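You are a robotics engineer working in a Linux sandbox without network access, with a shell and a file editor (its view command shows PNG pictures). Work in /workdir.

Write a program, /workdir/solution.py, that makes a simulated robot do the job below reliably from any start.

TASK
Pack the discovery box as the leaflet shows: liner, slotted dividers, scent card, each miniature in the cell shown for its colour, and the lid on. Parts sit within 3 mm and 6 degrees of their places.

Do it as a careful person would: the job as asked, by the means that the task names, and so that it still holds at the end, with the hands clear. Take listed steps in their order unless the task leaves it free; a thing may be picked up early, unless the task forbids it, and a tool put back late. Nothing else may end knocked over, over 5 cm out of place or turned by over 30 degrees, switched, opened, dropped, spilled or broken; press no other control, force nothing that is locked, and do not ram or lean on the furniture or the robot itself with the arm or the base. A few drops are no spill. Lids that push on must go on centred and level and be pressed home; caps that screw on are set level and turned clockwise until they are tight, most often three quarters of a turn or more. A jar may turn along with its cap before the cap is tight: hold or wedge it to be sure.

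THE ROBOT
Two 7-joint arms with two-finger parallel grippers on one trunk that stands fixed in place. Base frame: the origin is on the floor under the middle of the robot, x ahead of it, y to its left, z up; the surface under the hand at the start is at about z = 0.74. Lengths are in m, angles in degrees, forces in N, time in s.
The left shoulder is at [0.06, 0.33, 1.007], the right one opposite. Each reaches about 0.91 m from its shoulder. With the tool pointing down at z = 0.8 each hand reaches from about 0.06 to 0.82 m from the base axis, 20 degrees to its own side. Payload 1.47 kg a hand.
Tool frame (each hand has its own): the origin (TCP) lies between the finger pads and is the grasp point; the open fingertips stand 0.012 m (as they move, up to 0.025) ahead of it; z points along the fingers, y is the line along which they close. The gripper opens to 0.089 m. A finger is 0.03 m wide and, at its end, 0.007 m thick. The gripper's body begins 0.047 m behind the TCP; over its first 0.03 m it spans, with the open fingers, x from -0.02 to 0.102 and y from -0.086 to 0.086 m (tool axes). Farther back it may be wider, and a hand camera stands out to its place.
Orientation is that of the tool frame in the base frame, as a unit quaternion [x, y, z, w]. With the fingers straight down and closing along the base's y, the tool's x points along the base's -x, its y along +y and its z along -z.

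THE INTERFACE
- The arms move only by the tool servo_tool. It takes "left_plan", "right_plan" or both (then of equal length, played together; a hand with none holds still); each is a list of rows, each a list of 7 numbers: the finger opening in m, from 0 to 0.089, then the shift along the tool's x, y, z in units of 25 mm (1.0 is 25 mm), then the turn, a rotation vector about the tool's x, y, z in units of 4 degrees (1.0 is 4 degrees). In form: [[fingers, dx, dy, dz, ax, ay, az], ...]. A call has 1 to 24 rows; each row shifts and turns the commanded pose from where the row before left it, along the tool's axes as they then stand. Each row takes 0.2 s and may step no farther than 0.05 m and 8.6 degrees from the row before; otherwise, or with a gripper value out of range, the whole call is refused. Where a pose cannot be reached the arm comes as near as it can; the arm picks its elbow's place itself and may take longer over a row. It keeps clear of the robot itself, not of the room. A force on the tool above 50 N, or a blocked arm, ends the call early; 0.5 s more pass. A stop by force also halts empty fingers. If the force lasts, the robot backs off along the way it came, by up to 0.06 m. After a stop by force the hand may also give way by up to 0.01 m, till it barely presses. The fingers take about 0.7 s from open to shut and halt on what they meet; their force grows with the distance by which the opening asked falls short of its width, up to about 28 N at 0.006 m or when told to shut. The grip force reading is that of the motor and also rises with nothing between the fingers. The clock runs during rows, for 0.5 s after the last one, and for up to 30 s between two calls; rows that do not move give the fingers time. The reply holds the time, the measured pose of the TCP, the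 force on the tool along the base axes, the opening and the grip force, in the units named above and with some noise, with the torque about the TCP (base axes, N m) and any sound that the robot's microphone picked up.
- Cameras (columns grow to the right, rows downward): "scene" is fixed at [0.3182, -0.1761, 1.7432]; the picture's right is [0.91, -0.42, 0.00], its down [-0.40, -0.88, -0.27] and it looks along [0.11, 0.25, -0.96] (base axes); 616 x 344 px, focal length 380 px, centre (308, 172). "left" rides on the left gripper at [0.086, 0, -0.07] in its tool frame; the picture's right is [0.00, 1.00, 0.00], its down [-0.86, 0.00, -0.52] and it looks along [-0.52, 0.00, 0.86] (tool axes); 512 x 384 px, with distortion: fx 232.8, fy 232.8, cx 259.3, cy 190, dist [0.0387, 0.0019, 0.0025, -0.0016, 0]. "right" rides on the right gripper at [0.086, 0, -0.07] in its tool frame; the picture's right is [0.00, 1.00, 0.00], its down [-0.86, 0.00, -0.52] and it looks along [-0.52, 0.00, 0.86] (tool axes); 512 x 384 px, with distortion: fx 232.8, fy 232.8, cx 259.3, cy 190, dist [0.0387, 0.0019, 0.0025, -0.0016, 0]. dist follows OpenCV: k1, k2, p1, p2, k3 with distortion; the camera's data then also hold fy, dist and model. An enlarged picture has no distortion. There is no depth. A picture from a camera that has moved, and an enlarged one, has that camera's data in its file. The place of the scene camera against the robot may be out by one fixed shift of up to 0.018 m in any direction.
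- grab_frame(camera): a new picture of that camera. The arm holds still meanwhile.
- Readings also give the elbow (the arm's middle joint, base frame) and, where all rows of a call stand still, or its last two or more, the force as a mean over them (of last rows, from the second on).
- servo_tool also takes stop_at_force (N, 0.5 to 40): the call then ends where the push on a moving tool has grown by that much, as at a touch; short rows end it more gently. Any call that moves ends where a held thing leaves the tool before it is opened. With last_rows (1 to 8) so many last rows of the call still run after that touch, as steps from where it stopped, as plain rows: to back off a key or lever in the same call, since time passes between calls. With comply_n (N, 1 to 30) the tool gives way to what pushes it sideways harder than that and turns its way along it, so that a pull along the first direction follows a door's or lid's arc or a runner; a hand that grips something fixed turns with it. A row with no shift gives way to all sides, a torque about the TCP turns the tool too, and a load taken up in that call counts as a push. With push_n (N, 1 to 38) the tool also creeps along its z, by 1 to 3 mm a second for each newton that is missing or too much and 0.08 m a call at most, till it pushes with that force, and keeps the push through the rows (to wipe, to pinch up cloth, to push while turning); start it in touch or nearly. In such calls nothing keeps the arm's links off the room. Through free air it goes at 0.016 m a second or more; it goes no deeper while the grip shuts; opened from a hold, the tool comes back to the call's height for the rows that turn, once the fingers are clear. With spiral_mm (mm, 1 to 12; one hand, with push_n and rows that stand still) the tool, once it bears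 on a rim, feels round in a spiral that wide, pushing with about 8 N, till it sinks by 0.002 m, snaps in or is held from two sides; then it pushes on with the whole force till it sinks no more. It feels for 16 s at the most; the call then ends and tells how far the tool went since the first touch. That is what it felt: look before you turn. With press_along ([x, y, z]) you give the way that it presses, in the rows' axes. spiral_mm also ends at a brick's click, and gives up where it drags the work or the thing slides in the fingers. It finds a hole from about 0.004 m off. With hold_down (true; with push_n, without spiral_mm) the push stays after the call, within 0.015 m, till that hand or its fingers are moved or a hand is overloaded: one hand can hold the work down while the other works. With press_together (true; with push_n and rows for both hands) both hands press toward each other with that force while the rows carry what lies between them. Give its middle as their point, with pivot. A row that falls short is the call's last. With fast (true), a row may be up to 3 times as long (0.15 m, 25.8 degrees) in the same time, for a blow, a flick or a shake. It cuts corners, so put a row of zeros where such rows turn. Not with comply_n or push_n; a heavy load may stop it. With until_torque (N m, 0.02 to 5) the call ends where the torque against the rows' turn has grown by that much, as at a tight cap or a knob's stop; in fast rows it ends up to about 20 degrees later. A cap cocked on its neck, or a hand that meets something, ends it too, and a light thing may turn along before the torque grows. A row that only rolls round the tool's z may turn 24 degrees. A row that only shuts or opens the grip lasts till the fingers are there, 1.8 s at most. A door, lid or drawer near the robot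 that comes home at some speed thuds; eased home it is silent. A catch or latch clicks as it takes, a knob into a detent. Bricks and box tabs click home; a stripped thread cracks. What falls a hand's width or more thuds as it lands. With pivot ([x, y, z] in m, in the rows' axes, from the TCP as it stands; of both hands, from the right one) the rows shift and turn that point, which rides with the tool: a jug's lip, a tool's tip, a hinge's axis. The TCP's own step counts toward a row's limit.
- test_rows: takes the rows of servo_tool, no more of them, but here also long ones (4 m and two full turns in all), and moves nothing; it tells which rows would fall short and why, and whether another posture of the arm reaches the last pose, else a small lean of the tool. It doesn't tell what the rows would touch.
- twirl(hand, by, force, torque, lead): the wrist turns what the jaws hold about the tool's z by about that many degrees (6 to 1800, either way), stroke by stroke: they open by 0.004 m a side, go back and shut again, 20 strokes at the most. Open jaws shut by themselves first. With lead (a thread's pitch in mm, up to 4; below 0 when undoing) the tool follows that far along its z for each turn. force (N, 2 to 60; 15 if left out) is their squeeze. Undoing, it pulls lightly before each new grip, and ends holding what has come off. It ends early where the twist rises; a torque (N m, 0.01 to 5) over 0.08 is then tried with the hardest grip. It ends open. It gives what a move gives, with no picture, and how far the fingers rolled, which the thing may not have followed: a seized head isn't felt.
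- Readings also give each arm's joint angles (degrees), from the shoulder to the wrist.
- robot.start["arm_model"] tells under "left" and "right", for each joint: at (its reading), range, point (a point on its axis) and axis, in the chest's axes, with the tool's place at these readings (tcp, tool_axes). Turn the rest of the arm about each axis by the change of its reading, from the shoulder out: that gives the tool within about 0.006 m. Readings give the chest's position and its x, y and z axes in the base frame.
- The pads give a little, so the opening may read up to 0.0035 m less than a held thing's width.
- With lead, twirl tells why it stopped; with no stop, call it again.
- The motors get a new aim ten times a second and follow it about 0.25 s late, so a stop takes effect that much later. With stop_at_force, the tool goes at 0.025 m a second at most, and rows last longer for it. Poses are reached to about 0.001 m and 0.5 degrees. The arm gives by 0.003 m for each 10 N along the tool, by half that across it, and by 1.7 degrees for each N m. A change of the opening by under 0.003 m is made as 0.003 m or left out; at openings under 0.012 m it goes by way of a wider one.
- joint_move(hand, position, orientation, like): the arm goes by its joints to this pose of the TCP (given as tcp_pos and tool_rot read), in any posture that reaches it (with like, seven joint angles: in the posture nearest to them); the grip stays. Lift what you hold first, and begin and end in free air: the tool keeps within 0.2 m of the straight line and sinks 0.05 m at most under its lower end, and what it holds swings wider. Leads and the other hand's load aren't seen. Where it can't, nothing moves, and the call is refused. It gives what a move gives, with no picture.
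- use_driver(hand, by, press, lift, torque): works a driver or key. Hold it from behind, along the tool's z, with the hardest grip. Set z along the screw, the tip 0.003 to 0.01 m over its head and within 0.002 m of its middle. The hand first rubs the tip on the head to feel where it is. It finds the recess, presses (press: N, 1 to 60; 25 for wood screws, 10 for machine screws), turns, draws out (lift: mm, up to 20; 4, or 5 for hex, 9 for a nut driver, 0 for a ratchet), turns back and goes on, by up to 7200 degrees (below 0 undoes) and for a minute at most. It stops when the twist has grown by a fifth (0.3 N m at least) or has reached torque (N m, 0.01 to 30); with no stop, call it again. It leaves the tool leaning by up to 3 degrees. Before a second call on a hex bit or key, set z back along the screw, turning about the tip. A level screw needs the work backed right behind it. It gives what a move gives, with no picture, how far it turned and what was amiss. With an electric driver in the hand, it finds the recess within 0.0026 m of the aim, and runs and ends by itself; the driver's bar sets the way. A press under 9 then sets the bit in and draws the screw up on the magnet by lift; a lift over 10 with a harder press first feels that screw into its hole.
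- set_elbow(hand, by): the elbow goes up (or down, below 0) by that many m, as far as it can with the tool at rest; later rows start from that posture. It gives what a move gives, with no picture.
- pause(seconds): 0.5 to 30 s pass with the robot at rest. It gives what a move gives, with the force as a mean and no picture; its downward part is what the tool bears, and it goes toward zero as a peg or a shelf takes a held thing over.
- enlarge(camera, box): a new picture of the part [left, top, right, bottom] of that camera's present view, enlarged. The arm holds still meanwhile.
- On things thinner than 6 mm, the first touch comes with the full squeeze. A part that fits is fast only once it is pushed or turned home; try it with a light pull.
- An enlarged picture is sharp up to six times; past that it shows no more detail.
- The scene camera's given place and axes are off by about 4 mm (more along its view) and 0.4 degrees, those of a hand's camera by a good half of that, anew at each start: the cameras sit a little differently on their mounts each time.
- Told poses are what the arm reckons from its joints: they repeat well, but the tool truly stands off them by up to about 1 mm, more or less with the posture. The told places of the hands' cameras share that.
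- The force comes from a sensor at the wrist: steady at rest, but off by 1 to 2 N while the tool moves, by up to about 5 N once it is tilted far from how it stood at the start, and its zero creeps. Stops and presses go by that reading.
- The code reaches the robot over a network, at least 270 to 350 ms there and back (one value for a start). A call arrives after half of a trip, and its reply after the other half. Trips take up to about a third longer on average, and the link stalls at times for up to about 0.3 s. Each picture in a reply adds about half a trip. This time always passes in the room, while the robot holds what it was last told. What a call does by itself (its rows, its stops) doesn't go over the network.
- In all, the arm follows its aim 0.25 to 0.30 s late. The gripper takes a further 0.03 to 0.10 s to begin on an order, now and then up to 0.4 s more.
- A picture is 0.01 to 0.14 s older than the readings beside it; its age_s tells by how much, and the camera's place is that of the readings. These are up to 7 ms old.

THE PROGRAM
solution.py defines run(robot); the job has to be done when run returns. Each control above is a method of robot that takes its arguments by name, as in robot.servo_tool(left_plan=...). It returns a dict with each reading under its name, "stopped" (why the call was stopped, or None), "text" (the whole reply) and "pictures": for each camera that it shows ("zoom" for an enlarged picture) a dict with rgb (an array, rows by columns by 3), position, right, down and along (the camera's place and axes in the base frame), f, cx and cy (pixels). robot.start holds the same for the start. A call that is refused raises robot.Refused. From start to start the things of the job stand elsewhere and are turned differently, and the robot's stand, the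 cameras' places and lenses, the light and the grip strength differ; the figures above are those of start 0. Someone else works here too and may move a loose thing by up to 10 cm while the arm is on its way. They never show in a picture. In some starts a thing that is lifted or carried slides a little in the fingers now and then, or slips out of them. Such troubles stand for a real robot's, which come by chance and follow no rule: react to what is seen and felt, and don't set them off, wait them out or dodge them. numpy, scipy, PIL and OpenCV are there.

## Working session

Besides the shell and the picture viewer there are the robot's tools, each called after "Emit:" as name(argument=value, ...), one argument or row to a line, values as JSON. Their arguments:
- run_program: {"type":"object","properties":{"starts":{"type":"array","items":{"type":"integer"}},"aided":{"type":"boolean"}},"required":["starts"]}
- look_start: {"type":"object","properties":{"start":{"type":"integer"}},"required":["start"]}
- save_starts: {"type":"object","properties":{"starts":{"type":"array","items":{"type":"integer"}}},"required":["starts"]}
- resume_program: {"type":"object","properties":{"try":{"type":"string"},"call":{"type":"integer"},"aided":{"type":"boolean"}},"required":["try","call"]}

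Start 0 reads:
time: 0.0
left_tcp_pos: [0.4171, 0.2015, 1.0913]
left_tool_rot: [-0.001, 1.0, 0.0, 0.002]
left_contact_force: [0.0, 0.0, 0.0]
left_torque: [0.0, 0.0, 0.0]
left_finger_gap: 0.0888
left_grasp_force: 0.0
left_joint angles: [63.9, -24.5, -34.6, 115.5, -13.7, 85.1, -146.9]
left_elbow: [0.051, 0.417, 1.2921]
right_tcp_pos: [0.3802, -0.0945, 1.0707]
right_tool_rot: [-0.001, 1.0, 0.0, 0.0]
right_contact_force: [0.0, 0.0, 0.0]
right_torque: [0.0, 0.0, 0.0]
right_finger_gap: 0.0888
right_grasp_force: 0.1
right_joint angles: [49.8, -16.2, -11.5, 116.2, -3.3, 79.7, -140.7]
right_elbow: [0.0471, -0.3609, 1.3032]
chest position: [0.0002, 0.0001, 1.007]
chest axes: [[1.0, -0.0002, 0.0], [0.0002, 1.0, 0.0], [0.0, 0.0, 1.0]]
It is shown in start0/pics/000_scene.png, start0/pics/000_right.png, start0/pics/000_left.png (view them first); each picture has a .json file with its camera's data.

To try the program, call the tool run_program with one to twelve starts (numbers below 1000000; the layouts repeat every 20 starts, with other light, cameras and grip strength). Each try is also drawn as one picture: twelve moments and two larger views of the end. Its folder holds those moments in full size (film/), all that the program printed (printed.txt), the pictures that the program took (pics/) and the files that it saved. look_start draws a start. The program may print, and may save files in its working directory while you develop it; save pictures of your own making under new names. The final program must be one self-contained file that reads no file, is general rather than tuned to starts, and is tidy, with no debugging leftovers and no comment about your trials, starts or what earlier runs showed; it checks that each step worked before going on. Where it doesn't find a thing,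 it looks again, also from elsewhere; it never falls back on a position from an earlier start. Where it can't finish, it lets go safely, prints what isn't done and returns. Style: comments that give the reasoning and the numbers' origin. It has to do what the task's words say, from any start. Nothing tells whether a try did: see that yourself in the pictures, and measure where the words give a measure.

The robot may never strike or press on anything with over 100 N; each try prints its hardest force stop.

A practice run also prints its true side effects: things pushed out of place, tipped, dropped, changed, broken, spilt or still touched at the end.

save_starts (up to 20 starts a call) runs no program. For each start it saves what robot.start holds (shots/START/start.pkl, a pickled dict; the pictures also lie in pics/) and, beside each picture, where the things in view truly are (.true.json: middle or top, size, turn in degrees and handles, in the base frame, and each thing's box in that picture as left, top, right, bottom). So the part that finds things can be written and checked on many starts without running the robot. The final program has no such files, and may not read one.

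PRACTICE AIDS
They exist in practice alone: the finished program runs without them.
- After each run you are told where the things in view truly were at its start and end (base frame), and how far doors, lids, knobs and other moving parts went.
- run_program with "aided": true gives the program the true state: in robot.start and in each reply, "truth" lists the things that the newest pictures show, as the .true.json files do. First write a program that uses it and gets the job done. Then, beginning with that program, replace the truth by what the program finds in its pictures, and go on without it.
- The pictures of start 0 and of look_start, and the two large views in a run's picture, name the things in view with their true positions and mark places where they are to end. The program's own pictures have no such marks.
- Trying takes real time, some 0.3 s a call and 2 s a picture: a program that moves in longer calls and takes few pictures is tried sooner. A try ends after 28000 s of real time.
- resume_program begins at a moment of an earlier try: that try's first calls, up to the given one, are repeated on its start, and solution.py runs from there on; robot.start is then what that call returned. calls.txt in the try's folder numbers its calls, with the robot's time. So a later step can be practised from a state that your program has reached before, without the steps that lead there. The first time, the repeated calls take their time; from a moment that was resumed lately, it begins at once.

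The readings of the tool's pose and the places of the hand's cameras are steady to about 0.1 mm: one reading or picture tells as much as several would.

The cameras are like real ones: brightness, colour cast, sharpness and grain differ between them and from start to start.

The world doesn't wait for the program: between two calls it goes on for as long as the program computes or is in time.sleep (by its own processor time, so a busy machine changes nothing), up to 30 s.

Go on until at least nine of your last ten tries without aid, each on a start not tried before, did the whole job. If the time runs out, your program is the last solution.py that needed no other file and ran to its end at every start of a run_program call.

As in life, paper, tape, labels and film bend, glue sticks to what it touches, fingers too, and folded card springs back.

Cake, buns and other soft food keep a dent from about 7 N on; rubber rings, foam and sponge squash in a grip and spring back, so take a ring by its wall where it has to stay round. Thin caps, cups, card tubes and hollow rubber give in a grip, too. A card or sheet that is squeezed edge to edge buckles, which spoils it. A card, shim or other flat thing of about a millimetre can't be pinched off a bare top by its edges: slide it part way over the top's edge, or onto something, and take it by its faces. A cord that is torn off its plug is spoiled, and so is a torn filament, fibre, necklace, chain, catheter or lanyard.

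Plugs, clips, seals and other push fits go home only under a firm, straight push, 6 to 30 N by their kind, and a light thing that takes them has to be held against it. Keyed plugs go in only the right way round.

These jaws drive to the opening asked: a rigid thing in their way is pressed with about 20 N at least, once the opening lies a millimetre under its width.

```bash
cd /workdir; ls -laR . | head -50; cat start0/pics/*.json; nproc; free -g; python3 -c "import cv2, scipy, numpy; print(cv2.__version__, scipy.__version__, numpy.__version__)"
```

```text
.:
total 16
drwxr-xr-x  4 agent agent 4096 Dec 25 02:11 .
drwxr-xr-x 22 root  root  4096 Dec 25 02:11 ..
drwxr-xr-x  2 agent agent 4096 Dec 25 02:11 pics
drwxr-xr-x  3 agent agent 4096 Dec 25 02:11 start0

./pics:
total 8
drwxr-xr-x 2 agent agent 4096 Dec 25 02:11 .
drwxr-xr-x 4 agent agent 4096 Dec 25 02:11 ..

./start0:
total 12
drwxr-xr-x 3 agent agent 4096 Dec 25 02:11 .
drwxr-xr-x 4 agent agent 4096 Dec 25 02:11 ..
drwxr-xr-x 2 agent agent 4096 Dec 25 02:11 pics

./start0/pics:
total 992
drwxr-xr-x 2 agent agent   4096 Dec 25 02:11 .
drwxr-xr-x 3 agent agent   4096 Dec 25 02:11 ..
-rw-r--r-- 1 agent agent    275 Jan  1  1970 000_left.json
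-rw-r--r-- 1 agent agent 330816 Jan  1  1970 000_left.png
-rw-r--r-- 1 agent agent    273 Jan  1  1970 000_right.json
-rw-r--r-- 1 agent agent 321825 Jan  1  1970 000_right.png
-rw-r--r-- 1 agent agent    196 Jan  1  1970 000_scene.json
-rw-r--r-- 1 agent agent 337461 Jan  1  1970 000_scene.png
{"position": [0.3315, 0.2014, 1.1617], "right": [-0.0017, 1.0, -0.0013], "down": [0.8544, 0.0022, 0.5196], "along": [0.5196, -0.0003, -0.8544], "f": 232.8, "cx": 259.3, "cy": 190.0, "fy": 232.8, "dist": [0.0387, 0.0019, 0.0025, -0.0016, 0], "model": "radial", "age_s": 0.079}{"position": [0.2942, -0.0941, 1.1415], "right": [-0.0011, 1.0, -0.0006], "down": [0.8557, 0.0013, 0.5174], "along": [0.5174, -0.0, -0.8557], "f": 232.8, "cx": 259.3, "cy": 190.0, "fy": 232.8, "dist": [0.0387, 0.0019, 0.0025, -0.0016, 0], "model": "radial", "age_s": 0.084}{"position": [0.3182, -0.1761, 1.7432], "right": [0.9095, -0.4157, 0.0], "down": [-0.4, -0.8752, -0.2721], "along": [0.1131, 0.2475, -0.9623], "f": 380.3, "cx": 308.0, "cy": 172.0, "age_s": 0.078}2
               total        used        free      shared  buff/cache   available
Mem:               3           0           3           0           0           3
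Swap:              0           0           0
4.12.0 1.16.1 2.3.5
```

View /workdir/start0/pics/000_scene.png

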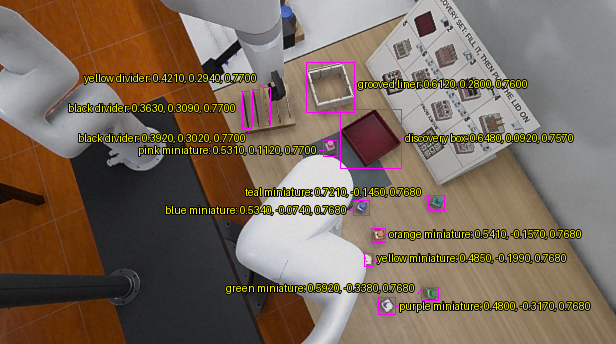

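View /workdir/start0/pics/000_right.png

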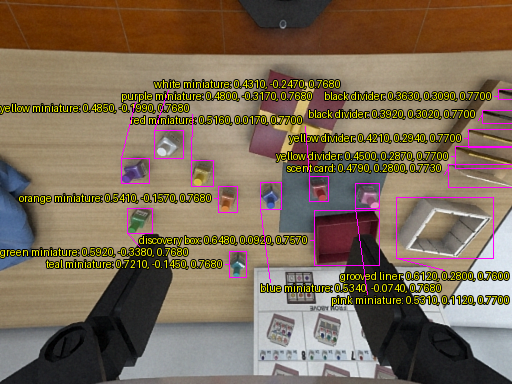

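View /workdir/start0/pics/000_left.png

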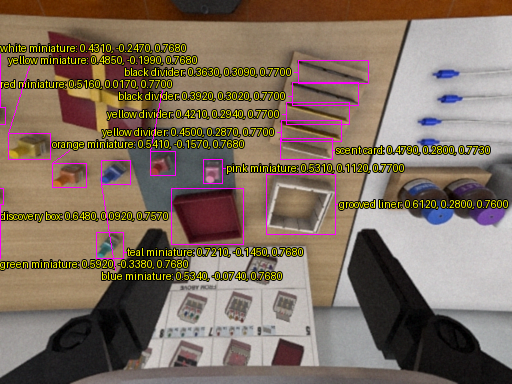

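Emit:
save_starts(
  starts=[0,1,2,3,4,5,6,7,8,9,10,11,12,13,14,15,16,17,18,19],
)

```text
shots/0: start.pkl, pics/000_scene.true.json, pics/000_right.true.json, pics/000_left.true.json
shots/1: start.pkl, pics/000_scene.true.json, pics/000_right.true.json, pics/000_left.true.json
shots/2: start.pkl, pics/000_scene.true.json, pics/000_right.true.json, pics/000_left.true.json
shots/3: start.pkl, pics/000_scene.true.json, pics/000_right.true.json, pics/000_left.true.json
shots/4: start.pkl, pics/000_scene.true.json, pics/000_right.true.json, pics/000_left.true.json
shots/5: start.pkl, pics/000_scene.true.json, pics/000_right.true.json, pics/000_left.true.json
shots/6: start.pkl, pics/000_scene.true.json, pics/000_right.true.json, pics/000_left.true.json
shots/7: start.pkl, pics/000_scene.true.json, pics/000_right.true.json, pics/000_left.true.json
shots/8: start.pkl, pics/000_scene.true.json, pics/000_right.true.json, pics/000_left.true.json
shots/9: start.pkl, pics/000_scene.true.json, pics/000_right.true.json, pics/000_left.true.json
shots/10: start.pkl, pics/000_scene.true.json, pics/000_right.true.json, pics/000_left.true.json
shots/11: start.pkl, pics/000_scene.true.json, pics/000_right.true.json, pics/000_left.true.json
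shots/12: start.pkl, pics/000_scene.true.json, pics/000_right.true.json, pics/000_left.true.json
shots/13: start.pkl, pics/000_scene.true.json, pics/000_right.true.json, pics/000_left.true.json
shots/14: start.pkl, pics/000_scene.true.json, pics/000_right.true.json, pics/000_left.true.json
shots/15: start.pkl, pics/000_scene.true.json, pics/000_right.true.json, pics/000_left.true.json
shots/16: start.pkl, pics/000_scene.true.json, pics/000_right.true.json, pics/000_left.true.json
shots/17: start.pkl, pics/000_scene.true.json, pics/000_right.true.json, pics/000_left.true.json
shots/18: start.pkl, pics/000_scene.true.json, pics/000_right.true.json, pics/000_left.true.json
shots/19: start.pkl, pics/000_scene.true.json, pics/000_right.true.json, pics/000_left.true.json
```

Emit:
look_start(
  start=1,
)

```text
time: 0.0
left_tcp_pos: [0.4203, 0.1937, 1.0698]
left_tool_rot: [0.0, 1.0, 0.0, 0.0]
left_contact_force: [0.0, 0.0, 0.0]
left_torque: [0.0, 0.0, 0.0]
left_finger_gap: 0.0888
left_grasp_force: 0.2
left_joint angles: [38.3, -18.9, -14.7, 118.5, -4.8, 79.9, -154.8]
left_elbow: [0.031, 0.37, 1.3009]
right_tcp_pos: [0.425, -0.1829, 1.066]
right_tool_rot: [0.0, 1.0, 0.0, 0.0]
right_contact_force: [0.0, 0.0, 0.0]
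right_torque: [0.0, 0.0, 0.0]
right_finger_gap: 0.0888
right_grasp_force: 0.0
right_joint angles: [82.8, -27.8, -48.1, 116.8, -20.5, 83.0, -139.2]
right_elbow: [0.0851, -0.4402, 1.2832]
chest position: [-0.0001, 0.0, 1.0071]
chest axes: [[1.0, -0.0002, 0.0], [0.0002, 1.0, 0.0], [0.0, 0.0, 1.0]]
pictures: runs/002_start1/pics/000_scene.png, runs/002_start1/pics/000_right.png, runs/002_start1/pics/000_left.png
```

```bash
cd /workdir; ls -R shots/0; cat shots/0/pics/000_right.true.json; echo; python3 -c "
import pickle
d=pickle.load(open('shots/0/start.pkl','rb'))
for k,v in d.items():
    if k=='pictures':
        for kk,vv in v.items(): print(kk,{a:(b if a!='rgb' else b.shape) for a,b in vv.items()})
    else: print(k,v)
"
```

```text
shots/0:
pics
start.pkl

shots/0/pics:
000_left.json
000_left.png
000_left.true.json
000_right.json
000_right.png
000_right.true.json
000_scene.json
000_scene.png
000_scene.true.json
{"time_s": 0.0, "things": [{"name": "discovery box", "centre": [0.648, 0.092, 0.757], "size": [0.117, 0.123, 0.03], "yaw": -172.0, "tilt": 2, "foot_top_z": [0.74, 0.774], "box": [314, 210, 379, 265]}, {"name": "grooved liner", "centre": [0.612, 0.28, 0.76], "size": [0.109, 0.115, 0.04], "yaw": -10.0, "tilt": 0, "foot_top_z": [0.74, 0.78], "box": [396, 197, 493, 258]}, {"name": "black divider", "centre": [0.363, 0.309, 0.77], "size": [0.102, 0.002, 0.036], "yaw": -104.0, "tilt": 0, "foot_top_z": [0.752, 0.788], "box": [498, 89, 523, 99]}, {"name": "yellow divider", "centre": [0.421, 0.294, 0.77], "size": [0.102, 0.002, 0.036], "yaw": -104.0, "tilt": 0, "foot_top_z": [0.752, 0.788], "box": [468, 129, 522, 147]}, {"name": "black divider", "centre": [0.392, 0.302, 0.77], "size": [0.102, 0.002, 0.036], "yaw": -104.0, "tilt": 0, "foot_top_z": [0.752, 0.788], "box":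 [482, 110, 522, 123]}, {"name": "yellow divider", "centre": [0.45, 0.287, 0.77], "size": [0.102, 0.002, 0.036], "yaw": -104.0, "tilt": 0, "foot_top_z": [0.752, 0.788], "box": [455, 146, 521, 168]}, {"name": "scent card", "centre": [0.479, 0.28, 0.773], "size": [0.085, 0.001, 0.058], "yaw": -104.0, "tilt": 0, "foot_top_z": [0.744, 0.802], "box": [448, 164, 515, 187]}, {"name": "red miniature", "centre": [0.516, 0.017, 0.77], "size": [0.029, 0.029, 0.056], "yaw": 99.0, "tilt": 0, "foot_top_z": [0.742, 0.798], "box": [309, 176, 328, 201]}, {"name": "orange miniature", "centre": [0.541, -0.157, 0.768], "size": [0.029, 0.029, 0.056], "yaw": -18.0, "tilt": 0, "foot_top_z": [0.74, 0.796], "box": [218, 186, 237, 212]}, {"name": "yellow miniature", "centre": [0.485, -0.199, 0.768], "size": [0.029, 0.029, 0.056], "yaw": -111.0, "tilt": 0, "foot_top_z": [0.74, 0.796], "box": [191, 160, 213, 186]}, {"name": "green miniature", "centre": [0.592, -0.338, 0.768], "size": [0.029, 0.029, 0.056], "yaw": 66.0, "tilt": 0, "foot_top_z": [0.74, 0.796], "box": [127, 208, 152, 233]}, {"name": "teal miniature", "centre": [0.721, -0.145, 0.768], "size": [0.029, 0.029, 0.056], "yaw": 131.0, "tilt": 0, "foot_top_z": [0.74, 0.796], "box": [229, 251, 246, 277]}, {"name": "blue miniature", "centre": [0.534, -0.074, 0.768], "size": [0.029, 0.029, 0.056], "yaw": -143.0, "tilt": 0, "foot_top_z": [0.74, 0.796], "box": [260, 182, 281, 209]}, {"name": "purple miniature", "centre": [0.48, -0.317, 0.768], "size": [0.029, 0.029, 0.056], "yaw": -172.0, "tilt": 0, "foot_top_z": [0.74, 0.796], "box": [121, 158, 149, 183]}, {"name": "pink miniature", "centre": [0.531, 0.112, 0.77], "size": [0.029, 0.029, 0.056], "yaw": 87.0, "tilt": 0, "foot_top_z": [0.742, 0.798], "box": [355, 183, 379, 208]}, {"name": "white miniature",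 "centre": [0.431, -0.247, 0.768], "size": [0.029, 0.029, 0.056], "yaw": 133.0, "tilt": 0, "foot_top_z": [0.74, 0.796], "box": [154, 130, 183, 158]}]}
stopped None
text time: 0.0
left_tcp_pos: [0.4171, 0.2015, 1.0913]
left_tool_rot: [-0.001, 1.0, 0.0, 0.002]
left_contact_force: [0.0, 0.0, 0.0]
left_torque: [0.0, 0.0, 0.0]
left_finger_gap: 0.0888
left_grasp_force: 0.0
left_joint angles: [63.9, -24.5, -34.6, 115.5, -13.7, 85.1, -146.9]
left_elbow: [0.051, 0.417, 1.2921]
right_tcp_pos: [0.3802, -0.0945, 1.0707]
right_tool_rot: [-0.001, 1.0, 0.0, 0.0]
right_contact_force: [0.0, 0.0, 0.0]
right_torque: [0.0, 0.0, 0.0]
right_finger_gap: 0.0888
right_grasp_force: 0.1
right_joint angles: [49.8, -16.2, -11.5, 116.2, -3.3, 79.7, -140.7]
right_elbow: [0.0471, -0.3609, 1.3032]
chest position: [0.0002, 0.0001, 1.007]
chest axes: [[1.0, -0.0002, 0.0], [0.0002, 1.0, 0.0], [0.0, 0.0, 1.0]]
time 0.0
left_tcp_pos [0.4171, 0.2015, 1.0913]
left_tool_rot [-0.001, 1.0, 0.0, 0.002]
left_contact_force [0.0, 0.0, 0.0]
left_torque [0.0, 0.0, 0.0]
left_finger_gap 0.0888
left_grasp_force 0.0
left_joint angles [63.9, -24.5, -34.6, 115.5, -13.7, 85.1, -146.9]
left_elbow [0.051, 0.417, 1.2921]
right_tcp_pos [0.3802, -0.0945, 1.0707]
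right_tool_rot [-0.001, 1.0, 0.0, 0.0]
right_contact_force [0.0, 0.0, 0.0]
right_torque [0.0, 0.0, 0.0]
right_finger_gap 0.0888
right_grasp_force 0.1
right_joint angles [49.8, -16.2, -11.5, 116.2, -3.3, 79.7, -140.7]
right_elbow [0.0471, -0.3609, 1.3032]
chest position [0.0002, 0.0001, 1.007]
chest axes [[1.0, -0.0002, 0.0], [0.0002, 1.0, 0.0], [0.0, 0.0, 1.0]]
scene {'position': array([ 0.3182, -0.1761,  1.7432]), 'right': array([ 0.9095, -0.4157,  0.    ]), 'down': array([-0.4   , -0.8752, -0.2721]), 'along': array([ 0.1131,  0.2475, -0.9623]), 'f': 380.3, 'cx': 308.0, 'cy': 172.0, 'age_s': 0.078, 'rgb': (344, 616, 3)}
right {'position': array([ 0.2942, -0.0941,  1.1415]), 'right': array([-1.1e-03,  1.0e+00, -6.0e-04]), 'down': array([0.8557, 0.0013, 0.5174]), 'along': array([ 0.5174, -0.    , -0.8557]), 'f': 232.8, 'cx': 259.3, 'cy': 190.0, 'fy': 232.8, 'dist': array([ 0.0387,  0.0019,  0.0025, -0.0016,  0.    ]), 'model': 'radial', 'age_s': 0.084, 'rgb': (384, 512, 3)}
left {'position': array([0.3315, 0.2014, 1.1617]), 'right': array([-0.0017,  1.    , -0.0013]), 'down': array([0.8544, 0.0022, 0.5196]), 'along': array([ 5.196e-01, -3.000e-04, -8.544e-01]), 'f': 232.8, 'cx': 259.3, 'cy': 190.0, 'fy': 232.8, 'dist': array([ 0.0387,  0.0019,  0.0025, -0.0016,  0.    ]), 'model': 'radial', 'age_s': 0.079, 'rgb': (384, 512, 3)}
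arm_model {'left': {'at': [63.9, -24.49, -34.61, 115.48, -13.72, 85.05, -146.92], 'range': [[-175.0, 175.0], [-116.0, 118.0], [-175.0, 175.0], [-3.0, 181.0], [-175.0, 175.0], [-95.0, 178.0], [-175.0, 175.0]], 'point': [[0.06, 0.33, 0.0], [0.06, 0.33, 0.0], [0.0066, 0.4391, 0.2666], [0.0506, 0.4169, 0.2846], [0.3523, 0.2432, 0.331], [0.3523, 0.2432, 0.331], [0.4164, 0.2018, 0.2342]], 'axis': [[0.0, 0.0, -1.0], [0.898, 0.4399, 0.0], [0.1823, -0.3722, -0.91], [0.5118, 0.8262, -0.2354], [-0.8363, 0.5418, 0.0835], [0.5438, 0.8392, 0.0009], [-0.0029, 0.0008, 1.0]], 'slides': [False, False, False, False, False, False, False], 'tcp': [0.4168, 0.2017, 0.0844], 'tool_axes': [[-1.0, -0.0023, -0.0029], [-0.0023, 1.0, -0.0008], [0.0029, -0.0008, -1.0]]}, 'right': {'at': [49.77, -16.19, -11.46, 116.22, -3.26, 79.65, -140.74], 'range': [[-175.0, 175.0], [-116.0, 118.0], [-175.0, 175.0], [-3.0, 181.0], [-175.0, 175.0], [-95.0, 178.0], [-175.0, 175.0]], 'point': [[0.06, -0.33, 0.0], [0.06, -0.33, 0.0], [0.0072, -0.3924, 0.2814], [0.0471, -0.3614, 0.2957], [0.3212, -0.1424, 0.3105], [0.3212, -0.1424, 0.3105], [0.3801, -0.0942, 0.2135]], 'axis': [[0.0, 0.0, 1.0], [-0.7634, 0.6459, 0.0], [-0.1801, -0.2129, 0.9603], [-0.625, 0.7787, 0.0554], [0.761, 0.6235, -0.1792], [-0.6339, 0.7734, -0.0005], [0.0006, -0.0001, -1.0]], 'slides': [False, False, False, False, False, False, False], 'tcp': [0.3802, -0.0943, 0.0637], 'tool_axes': [[-1.0, -0.0013, -0.0006], [-0.0013, 1.0, -0.0001], [0.0006, -0.0001, -1.0]]}}
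```

View /workdir/runs/002_start1/pics/000_scene.png

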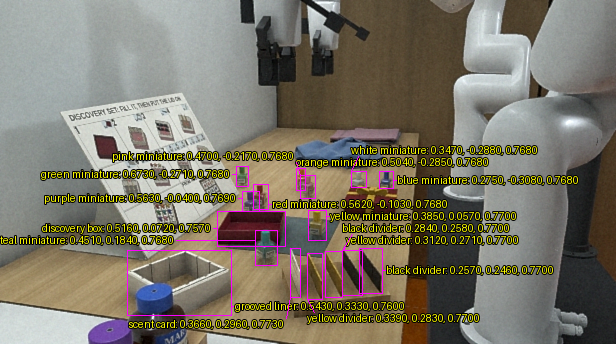

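```bash
cd /workdir; mkdir -p v; cat > mont.py <<'E'
import pickle, numpy as np, cv2, json
for cam in ['scene','left','right']:
  for half in range(2):
    ims=[]
    for s in range(half*10,half*10+10):
        d=pickle.load(open(f'shots/{s}/start.pkl','rb'))
        im=d['pictures'][cam]['rgb'][:,:,::-1].copy()
        cv2.putText(im,str(s),(5,25),0,1,(0,255,255),2)
        ims.append(im)
    while len(ims)%3: ims.append(np.zeros_like(ims[0]))
    h=max(i.shape[0] for i in ims); w=max(i.shape[1] for i in ims)
    ims=[cv2.copyMakeBorder(i,0,h-i.shape[0],0,w-i.shape[1],0) for i in ims]
    cv2.imwrite(f'v/m_{cam}{half}.jpg',np.vstack([np.hstack(ims[i:i+3]) for i in range(0,len(ims),3)]))
for s in range(20):
    T={}
    for cam in ['scene','left','right']:
        for t in json.load(open(f'shots/{s}/pics/000_{cam}.true.json'))['things']:
            T[(t['name'],tuple(t['centre']))]=t
    d=pickle.load(open(f'shots/{s}/start.pkl','rb'))
    print('==',s,d['pictures']['scene']['position'],d['pictures']['scene']['f'],d['pictures']['left']['f'],d['left_tcp_pos'],d['right_tcp_pos'])
    print('; '.join(f"{t['name'].replace(' miniature','')} {t['centre'][0]:.2f},{t['centre'][1]:.2f} {t['yaw']:.0f}"+(f" {t['size']}" if 'mini' not in t['name'] and s<4 else '') for t in T.values()))
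E
python3 mont.py
```

```text
== 0 [ 0.3182 -0.1761  1.7432] 380.3 232.8 [0.4171, 0.2015, 1.0913] [0.3802, -0.0945, 1.0707]
discovery box 0.65,0.09 -172 [0.117, 0.123, 0.03]; grooved liner 0.61,0.28 -10 [0.109, 0.115, 0.04]; black divider 0.36,0.31 -104 [0.102, 0.002, 0.036]; yellow divider 0.42,0.29 -104 [0.102, 0.002, 0.036]; black divider 0.39,0.30 -104 [0.102, 0.002, 0.036]; yellow divider 0.45,0.29 -104 [0.102, 0.002, 0.036]; scent card 0.48,0.28 -104 [0.085, 0.001, 0.058]; red 0.52,0.02 99; orange 0.54,-0.16 -18; yellow 0.48,-0.20 -111; green 0.59,-0.34 66; teal 0.72,-0.14 131; blue 0.53,-0.07 -143; purple 0.48,-0.32 -172; pink 0.53,0.11 87; white 0.43,-0.25 133
== 1 [0.1959 0.9272 1.1008] 472.6 232.8 [0.4203, 0.1937, 1.0698] [0.425, -0.1829, 1.066]
discovery box 0.52,0.07 101 [0.117, 0.123, 0.03]; grooved liner 0.54,0.33 63 [0.109, 0.115, 0.04]; black divider 0.26,0.25 -65 [0.102, 0.002, 0.036]; yellow divider 0.31,0.27 -65 [0.102, 0.002, 0.036]; black divider 0.28,0.26 -65 [0.102, 0.002, 0.036]; yellow divider 0.34,0.28 -65 [0.102, 0.002, 0.036]; scent card 0.37,0.30 -65 [0.085, 0.001, 0.058]; red 0.56,-0.10 88; orange 0.50,-0.28 114; yellow 0.39,0.06 172; green 0.67,-0.27 -170; teal 0.45,0.18 -36; blue 0.28,-0.31 76; purple 0.56,-0.04 -28; pink 0.47,-0.22 -32; white 0.35,-0.29 -36
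== 2 [ 0.2223 -0.315   2.0962] 454.5 232.8 [0.406, 0.2209, 1.027] [0.4938, -0.1955, 0.9889]
discovery box 0.67,0.07 -47 [0.117, 0.123, 0.03]; grooved liner 0.68,0.29 178 [0.109, 0.115, 0.04]; black divider 0.39,0.30 -94 [0.102, 0.002, 0.036]; yellow divider 0.45,0.30 -94 [0.102, 0.002, 0.036]; black divider 0.42,0.30 -94 [0.102, 0.002, 0.036]; yellow divider 0.48,0.29 -94 [0.102, 0.002, 0.036]; scent card 0.51,0.29 -94 [0.085, 0.001, 0.058]; red 0.88,-0.17 -71; orange 0.40,-0.23 -30; yellow 0.46,-0.00 -49; green 0.68,-0.34 115; teal 0.46,-0.14 -1; blue 0.58,-0.36 50; purple 0.65,-0.14 -104; pink 0.40,-0.12 -165; white 0.56,-0.27 -18
== 3 [ 0.3474 -0.188   1.7407] 368.3 232.8 [0.4391, 0.1456, 1.0008] [0.3964, -0.2386, 1.0605]
discovery box 0.57,-0.04 138 [0.117, 0.123, 0.03]; grooved liner 0.67,0.19 -140 [0.109, 0.115, 0.04]; black divider 0.40,0.17 -109 [0.102, 0.002, 0.036]; yellow divider 0.46,0.16 -109 [0.102, 0.002, 0.036]; black divider 0.43,0.17 -109 [0.102, 0.002, 0.036]; yellow divider 0.49,0.15 -109 [0.102, 0.002, 0.036]; scent card 0.52,0.14 -109 [0.085, 0.001, 0.058]; red 0.42,-0.18 -175; orange 0.73,-0.23 -120; yellow 0.63,-0.17 116; green 0.72,-0.14 -12; teal 0.50,-0.18 16; blue 0.72,-0.04 46; purple 0.45,0.00 -41; pink 0.62,-0.39 115; white 0.50,-0.42 65
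== 4 [ 0.3368 -0.2999  1.79  ] 433.9 232.8 [0.4319, 0.1667, 1.002] [0.4215, -0.191, 1.0832]
discovery box 0.54,0.04 169; grooved liner 0.65,0.25 175; black divider 0.40,0.24 -77; yellow divider 0.46,0.25 -77; black divider 0.43,0.24 -77; yellow divider 0.48,0.26 -77; scent card 0.51,0.27 -77; red 0.66,-0.31 -174; orange 0.44,-0.10 -42; yellow 0.37,-0.09 -114; green 0.47,-0.21 -113; teal 0.58,-0.36 -100; blue 0.83,-0.32 74; purple 0.36,0.04 -35; pink 0.62,-0.17 41; white 0.53,-0.19 -148
== 5 [0.3585 0.2323 1.7365] 290.4 232.8 [0.5484, 0.3161, 1.017] [0.4468, -0.1199, 1.0279]
discovery box 0.58,0.02 0; grooved liner 0.63,0.23 48; yellow divider 0.42,0.30 -99; black divider 0.39,0.31 -99; yellow divider 0.45,0.30 -99; scent card 0.48,0.29 -99; red 0.64,-0.11 61; orange 0.57,-0.30 151; yellow 0.37,0.00 83; green 0.71,0.09 -135; teal 0.51,-0.20 170; blue 0.57,-0.36 44; purple 0.50,0.15 -46; pink 0.39,-0.06 5; white 0.48,-0.03 8; ribboned lid 0.40,-0.24 88
== 6 [ 0.385  -0.56    1.5412] 444.1 232.8 [0.448, 0.2903, 1.016] [0.4612, -0.0349, 1.0292]
discovery box 0.59,0.09 90; grooved liner 0.64,0.36 -3; black divider 0.39,0.33 -81; yellow divider 0.45,0.34 -81; black divider 0.42,0.33 -81; yellow divider 0.48,0.34 -81; scent card 0.51,0.35 -81; red 0.68,-0.20 -3; orange 0.77,-0.26 -139; yellow 0.65,-0.07 9; green 0.60,-0.11 -23; teal 0.89,-0.14 -30; blue 0.41,0.10 -27; purple 0.58,-0.26 150; pink 0.41,0.19 159; white 0.42,0.01 -176
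== 7 [0.2972 0.062  1.7687] 318.0 232.8 [0.4641, 0.3396, 1.0064] [0.4612, -0.0406, 1.01]
discovery box 0.41,0.07 -112; grooved liner 0.58,0.31 -75; black divider 0.33,0.28 -91; yellow divider 0.39,0.28 -91; black divider 0.36,0.28 -91; yellow divider 0.42,0.28 -91; scent card 0.45,0.28 -91; red 0.53,0.09 -179; orange 0.60,0.15 122; yellow 0.69,0.17 -38; green 0.75,-0.20 79; teal 0.43,-0.28 -50; blue 0.39,-0.21 -149; purple 0.54,0.17 -24; pink 0.63,-0.01 21; white 0.70,0.09 6
== 8 [0.1338 0.3197 2.0119] 472.6 232.8 [0.3719, 0.1215, 1.0849] [0.427, -0.1783, 1.0055]
discovery box 0.61,0.03 144; grooved liner 0.59,0.21 151; black divider 0.34,0.20 -93; yellow divider 0.40,0.20 -93; black divider 0.37,0.20 -93; yellow divider 0.43,0.20 -93; scent card 0.46,0.20 -93; red 0.60,-0.23 83; orange 0.61,-0.14 7; yellow 0.38,-0.17 147; green 0.34,-0.01 33; teal 0.65,-0.33 27; blue 0.52,-0.18 41; purple 0.49,0.04 26; pink 0.47,-0.07 120; white 0.57,-0.34 -71
== 9 [ 0.3939 -0.19    1.7364] 357.5 232.8 [0.4309, 0.1687, 1.0668] [0.3729, -0.1198, 1.0836]
discovery box 0.66,0.00 -27; grooved liner 0.65,0.28 134; black divider 0.39,0.23 -89; yellow divider 0.45,0.23 -89; black divider 0.42,0.23 -89; yellow divider 0.48,0.23 -89; scent card 0.51,0.23 -89; red 0.57,0.14 3; orange 0.58,-0.35 149; yellow 0.69,-0.13 -7; green 0.73,0.14 -165; teal 0.46,-0.04 139; blue 0.47,-0.26 -23; purple 0.43,0.10 82; pink 0.71,-0.28 63; white 0.55,-0.06 -175
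== 10 [ 0.3801 -0.1011  1.7926] 361.3 232.8 [0.4367, 0.1517, 1.0027] [0.4134, -0.2085, 1.091]
discovery box 0.51,-0.09 175; grooved liner 0.65,0.15 -83; black divider 0.41,0.12 -76; yellow divider 0.47,0.13 -76; black divider 0.44,0.12 -76; yellow divider 0.50,0.14 -76; scent card 0.53,0.14 -76; red 0.67,-0.26 -121; orange 0.83,-0.42 -124; yellow 0.66,-0.04 -72; green 0.42,-0.22 129; teal 0.49,-0.22 113; blue 0.77,-0.14 -170; purple 0.64,-0.49 138; pink 0.71,-0.15 -108; white 0.77,-0.33 170
== 11 [0.1368 0.0884 1.7225] 317.5 232.8 [0.4519, 0.0993, 0.9826] [0.4745, -0.3642, 1.0678]
discovery box 0.39,-0.08 76; grooved liner 0.51,0.12 178; black divider 0.26,0.11 -69; yellow divider 0.31,0.13 -69; black divider 0.28,0.12 -69; yellow divider 0.34,0.14 -69; scent card 0.37,0.16 -69; red 0.38,-0.52 24; orange 0.58,-0.30 -168; yellow 0.45,-0.41 2; green 0.29,-0.22 -111; teal 0.23,-0.17 21; blue 0.51,-0.26 -106; purple 0.27,-0.28 -164; pink 0.58,-0.38 15; white 0.38,-0.26 133
== 12 [0.2735 0.0539 1.7807] 384.8 232.8 [0.4814, 0.2906, 0.9978] [0.433, -0.163, 1.035]
discovery box 0.63,0.29 -56; grooved liner 0.38,0.04 117; black divider 0.38,0.32 -112; yellow divider 0.43,0.30 -112; black divider 0.40,0.31 -112; yellow divider 0.46,0.29 -112; scent card 0.49,0.28 -112; red 0.41,-0.33 95; orange 0.68,-0.13 -3; yellow 0.58,-0.22 70; green 0.77,-0.19 41; teal 0.43,-0.27 -92; blue 0.59,-0.16 -68; purple 0.68,-0.03 130; pink 0.69,-0.34 -45; white 0.63,-0.26 0
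== 13 [0.2047 0.046  1.7734] 314.1 232.8 [0.4376, 0.1508, 1.0247] [0.4123, -0.2086, 1.0908]
discovery box 0.52,-0.03 -24; grooved liner 0.56,0.26 -72; black divider 0.32,0.28 -100; yellow divider 0.38,0.27 -100; black divider 0.35,0.27 -100; yellow divider 0.41,0.26 -100; scent card 0.43,0.26 -100; red 0.51,-0.29 73; orange 0.36,-0.34 -53; yellow 0.40,0.01 41; green 0.66,0.13 -62; teal 0.59,-0.28 -104; blue 0.58,-0.42 151; purple 0.41,0.08 75; pink 0.68,-0.30 -24; white 0.55,-0.20 -168
== 14 [0.2097 0.6978 1.3899] 408.0 232.8 [0.4357, 0.1562, 1.0039] [0.4323, -0.1657, 1.0757]
discovery box 0.54,0.05 -120; grooved liner 0.62,0.27 82; black divider 0.39,0.28 -117; yellow divider 0.45,0.25 -117; black divider 0.42,0.26 -117; yellow divider 0.47,0.23 -117; scent card 0.50,0.22 -117; red 0.58,-0.12 -63; orange 0.50,-0.21 -19; yellow 0.37,0.12 -54; green 0.56,-0.18 -173; teal 0.34,-0.28 34; blue 0.71,-0.27 157; purple 0.34,0.05 64; pink 0.61,-0.20 76; white 0.66,-0.40 -156
== 15 [-0.0174 -1.0396  2.198 ] 472.6 232.8 [0.378, 0.1004, 1.0813] [0.4551, -0.2551, 1.0149]
discovery box 0.53,-0.14 158; grooved liner 0.69,0.24 95; black divider 0.37,0.23 -96; yellow divider 0.43,0.23 -96; black divider 0.40,0.23 -96; yellow divider 0.46,0.22 -96; scent card 0.49,0.22 -96; red 0.48,0.04 132; orange 0.57,-0.47 99; yellow 0.57,-0.29 63; green 0.54,-0.41 82; teal 0.33,-0.06 117; blue 0.36,-0.13 -27; purple 0.47,-0.32 76; pink 0.39,0.09 169; white 0.74,-0.35 144
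== 16 [ 0.3251 -0.2658  1.7384] 399.4 232.8 [0.4326, 0.1643, 1.0736] [0.4321, -0.1657, 0.996]
discovery box 0.49,-0.01 112; grooved liner 0.65,0.21 -174; black divider 0.44,0.19 -85; yellow divider 0.50,0.19 -85; black divider 0.47,0.19 -85; yellow divider 0.53,0.20 -85; scent card 0.56,0.20 -85; red 0.61,-0.29 67; orange 0.70,-0.36 1; yellow 0.65,0.09 54; green 0.57,-0.13 -8; teal 0.58,-0.46 137; blue 0.61,-0.04 -170; purple 0.40,-0.38 106; pink 0.76,-0.37 123; white 0.55,-0.32 97
== 17 [0.1608 0.1185 1.7309] 353.3 232.8 [0.4779, 0.2517, 1.0148] [0.443, -0.1328, 1.0494]
discovery box 0.52,0.14 9; grooved liner 0.59,0.31 173; black divider 0.38,0.33 -86; yellow divider 0.44,0.33 -86; black divider 0.41,0.33 -86; yellow divider 0.47,0.33 -86; scent card 0.50,0.34 -86; red 0.63,-0.20 153; orange 0.70,0.14 -78; yellow 0.36,0.17 -40; green 0.59,-0.04 -74; teal 0.59,-0.33 91; blue 0.42,-0.26 77; purple 0.41,-0.32 103; pink 0.67,-0.06 -3; white 0.53,-0.30 -130
== 18 [0.1001 0.0861 2.0576] 472.6 232.8 [0.457, 0.0697, 1.0096] [0.387, -0.2538, 1.091]
discovery box 0.37,0.01 -54; grooved liner 0.60,0.17 -178; black divider 0.35,0.18 -79; yellow divider 0.41,0.19 -79; black divider 0.38,0.19 -79; yellow divider 0.44,0.20 -79; scent card 0.47,0.20 -79; red 0.61,-0.25 94; orange 0.64,0.00 -22; yellow 0.42,-0.42 -20; green 0.49,-0.21 93; teal 0.48,-0.05 -178; blue 0.61,-0.20 -123; purple 0.54,-0.30 57; pink 0.55,-0.19 45; white 0.67,-0.33 6
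== 19 [0.2308 0.1093 1.8168] 327.0 232.8 [0.3854, 0.2565, 1.0907] [0.4397, -0.1422, 1.0467]
discovery box 0.38,0.12 130; grooved liner 0.60,0.32 132; black divider 0.34,0.30 -78; yellow divider 0.40,0.32 -78; black divider 0.37,0.31 -78; yellow divider 0.43,0.32 -78; scent card 0.46,0.33 -78; red 0.35,-0.10 48; orange 0.57,-0.11 34; yellow 0.45,-0.14 -24; green 0.65,-0.05 41; teal 0.51,-0.13 -66; blue 0.72,-0.28 139; purple 0.58,0.13 13; pink 0.56,-0.21 -106; white 0.54,0.07 173
```

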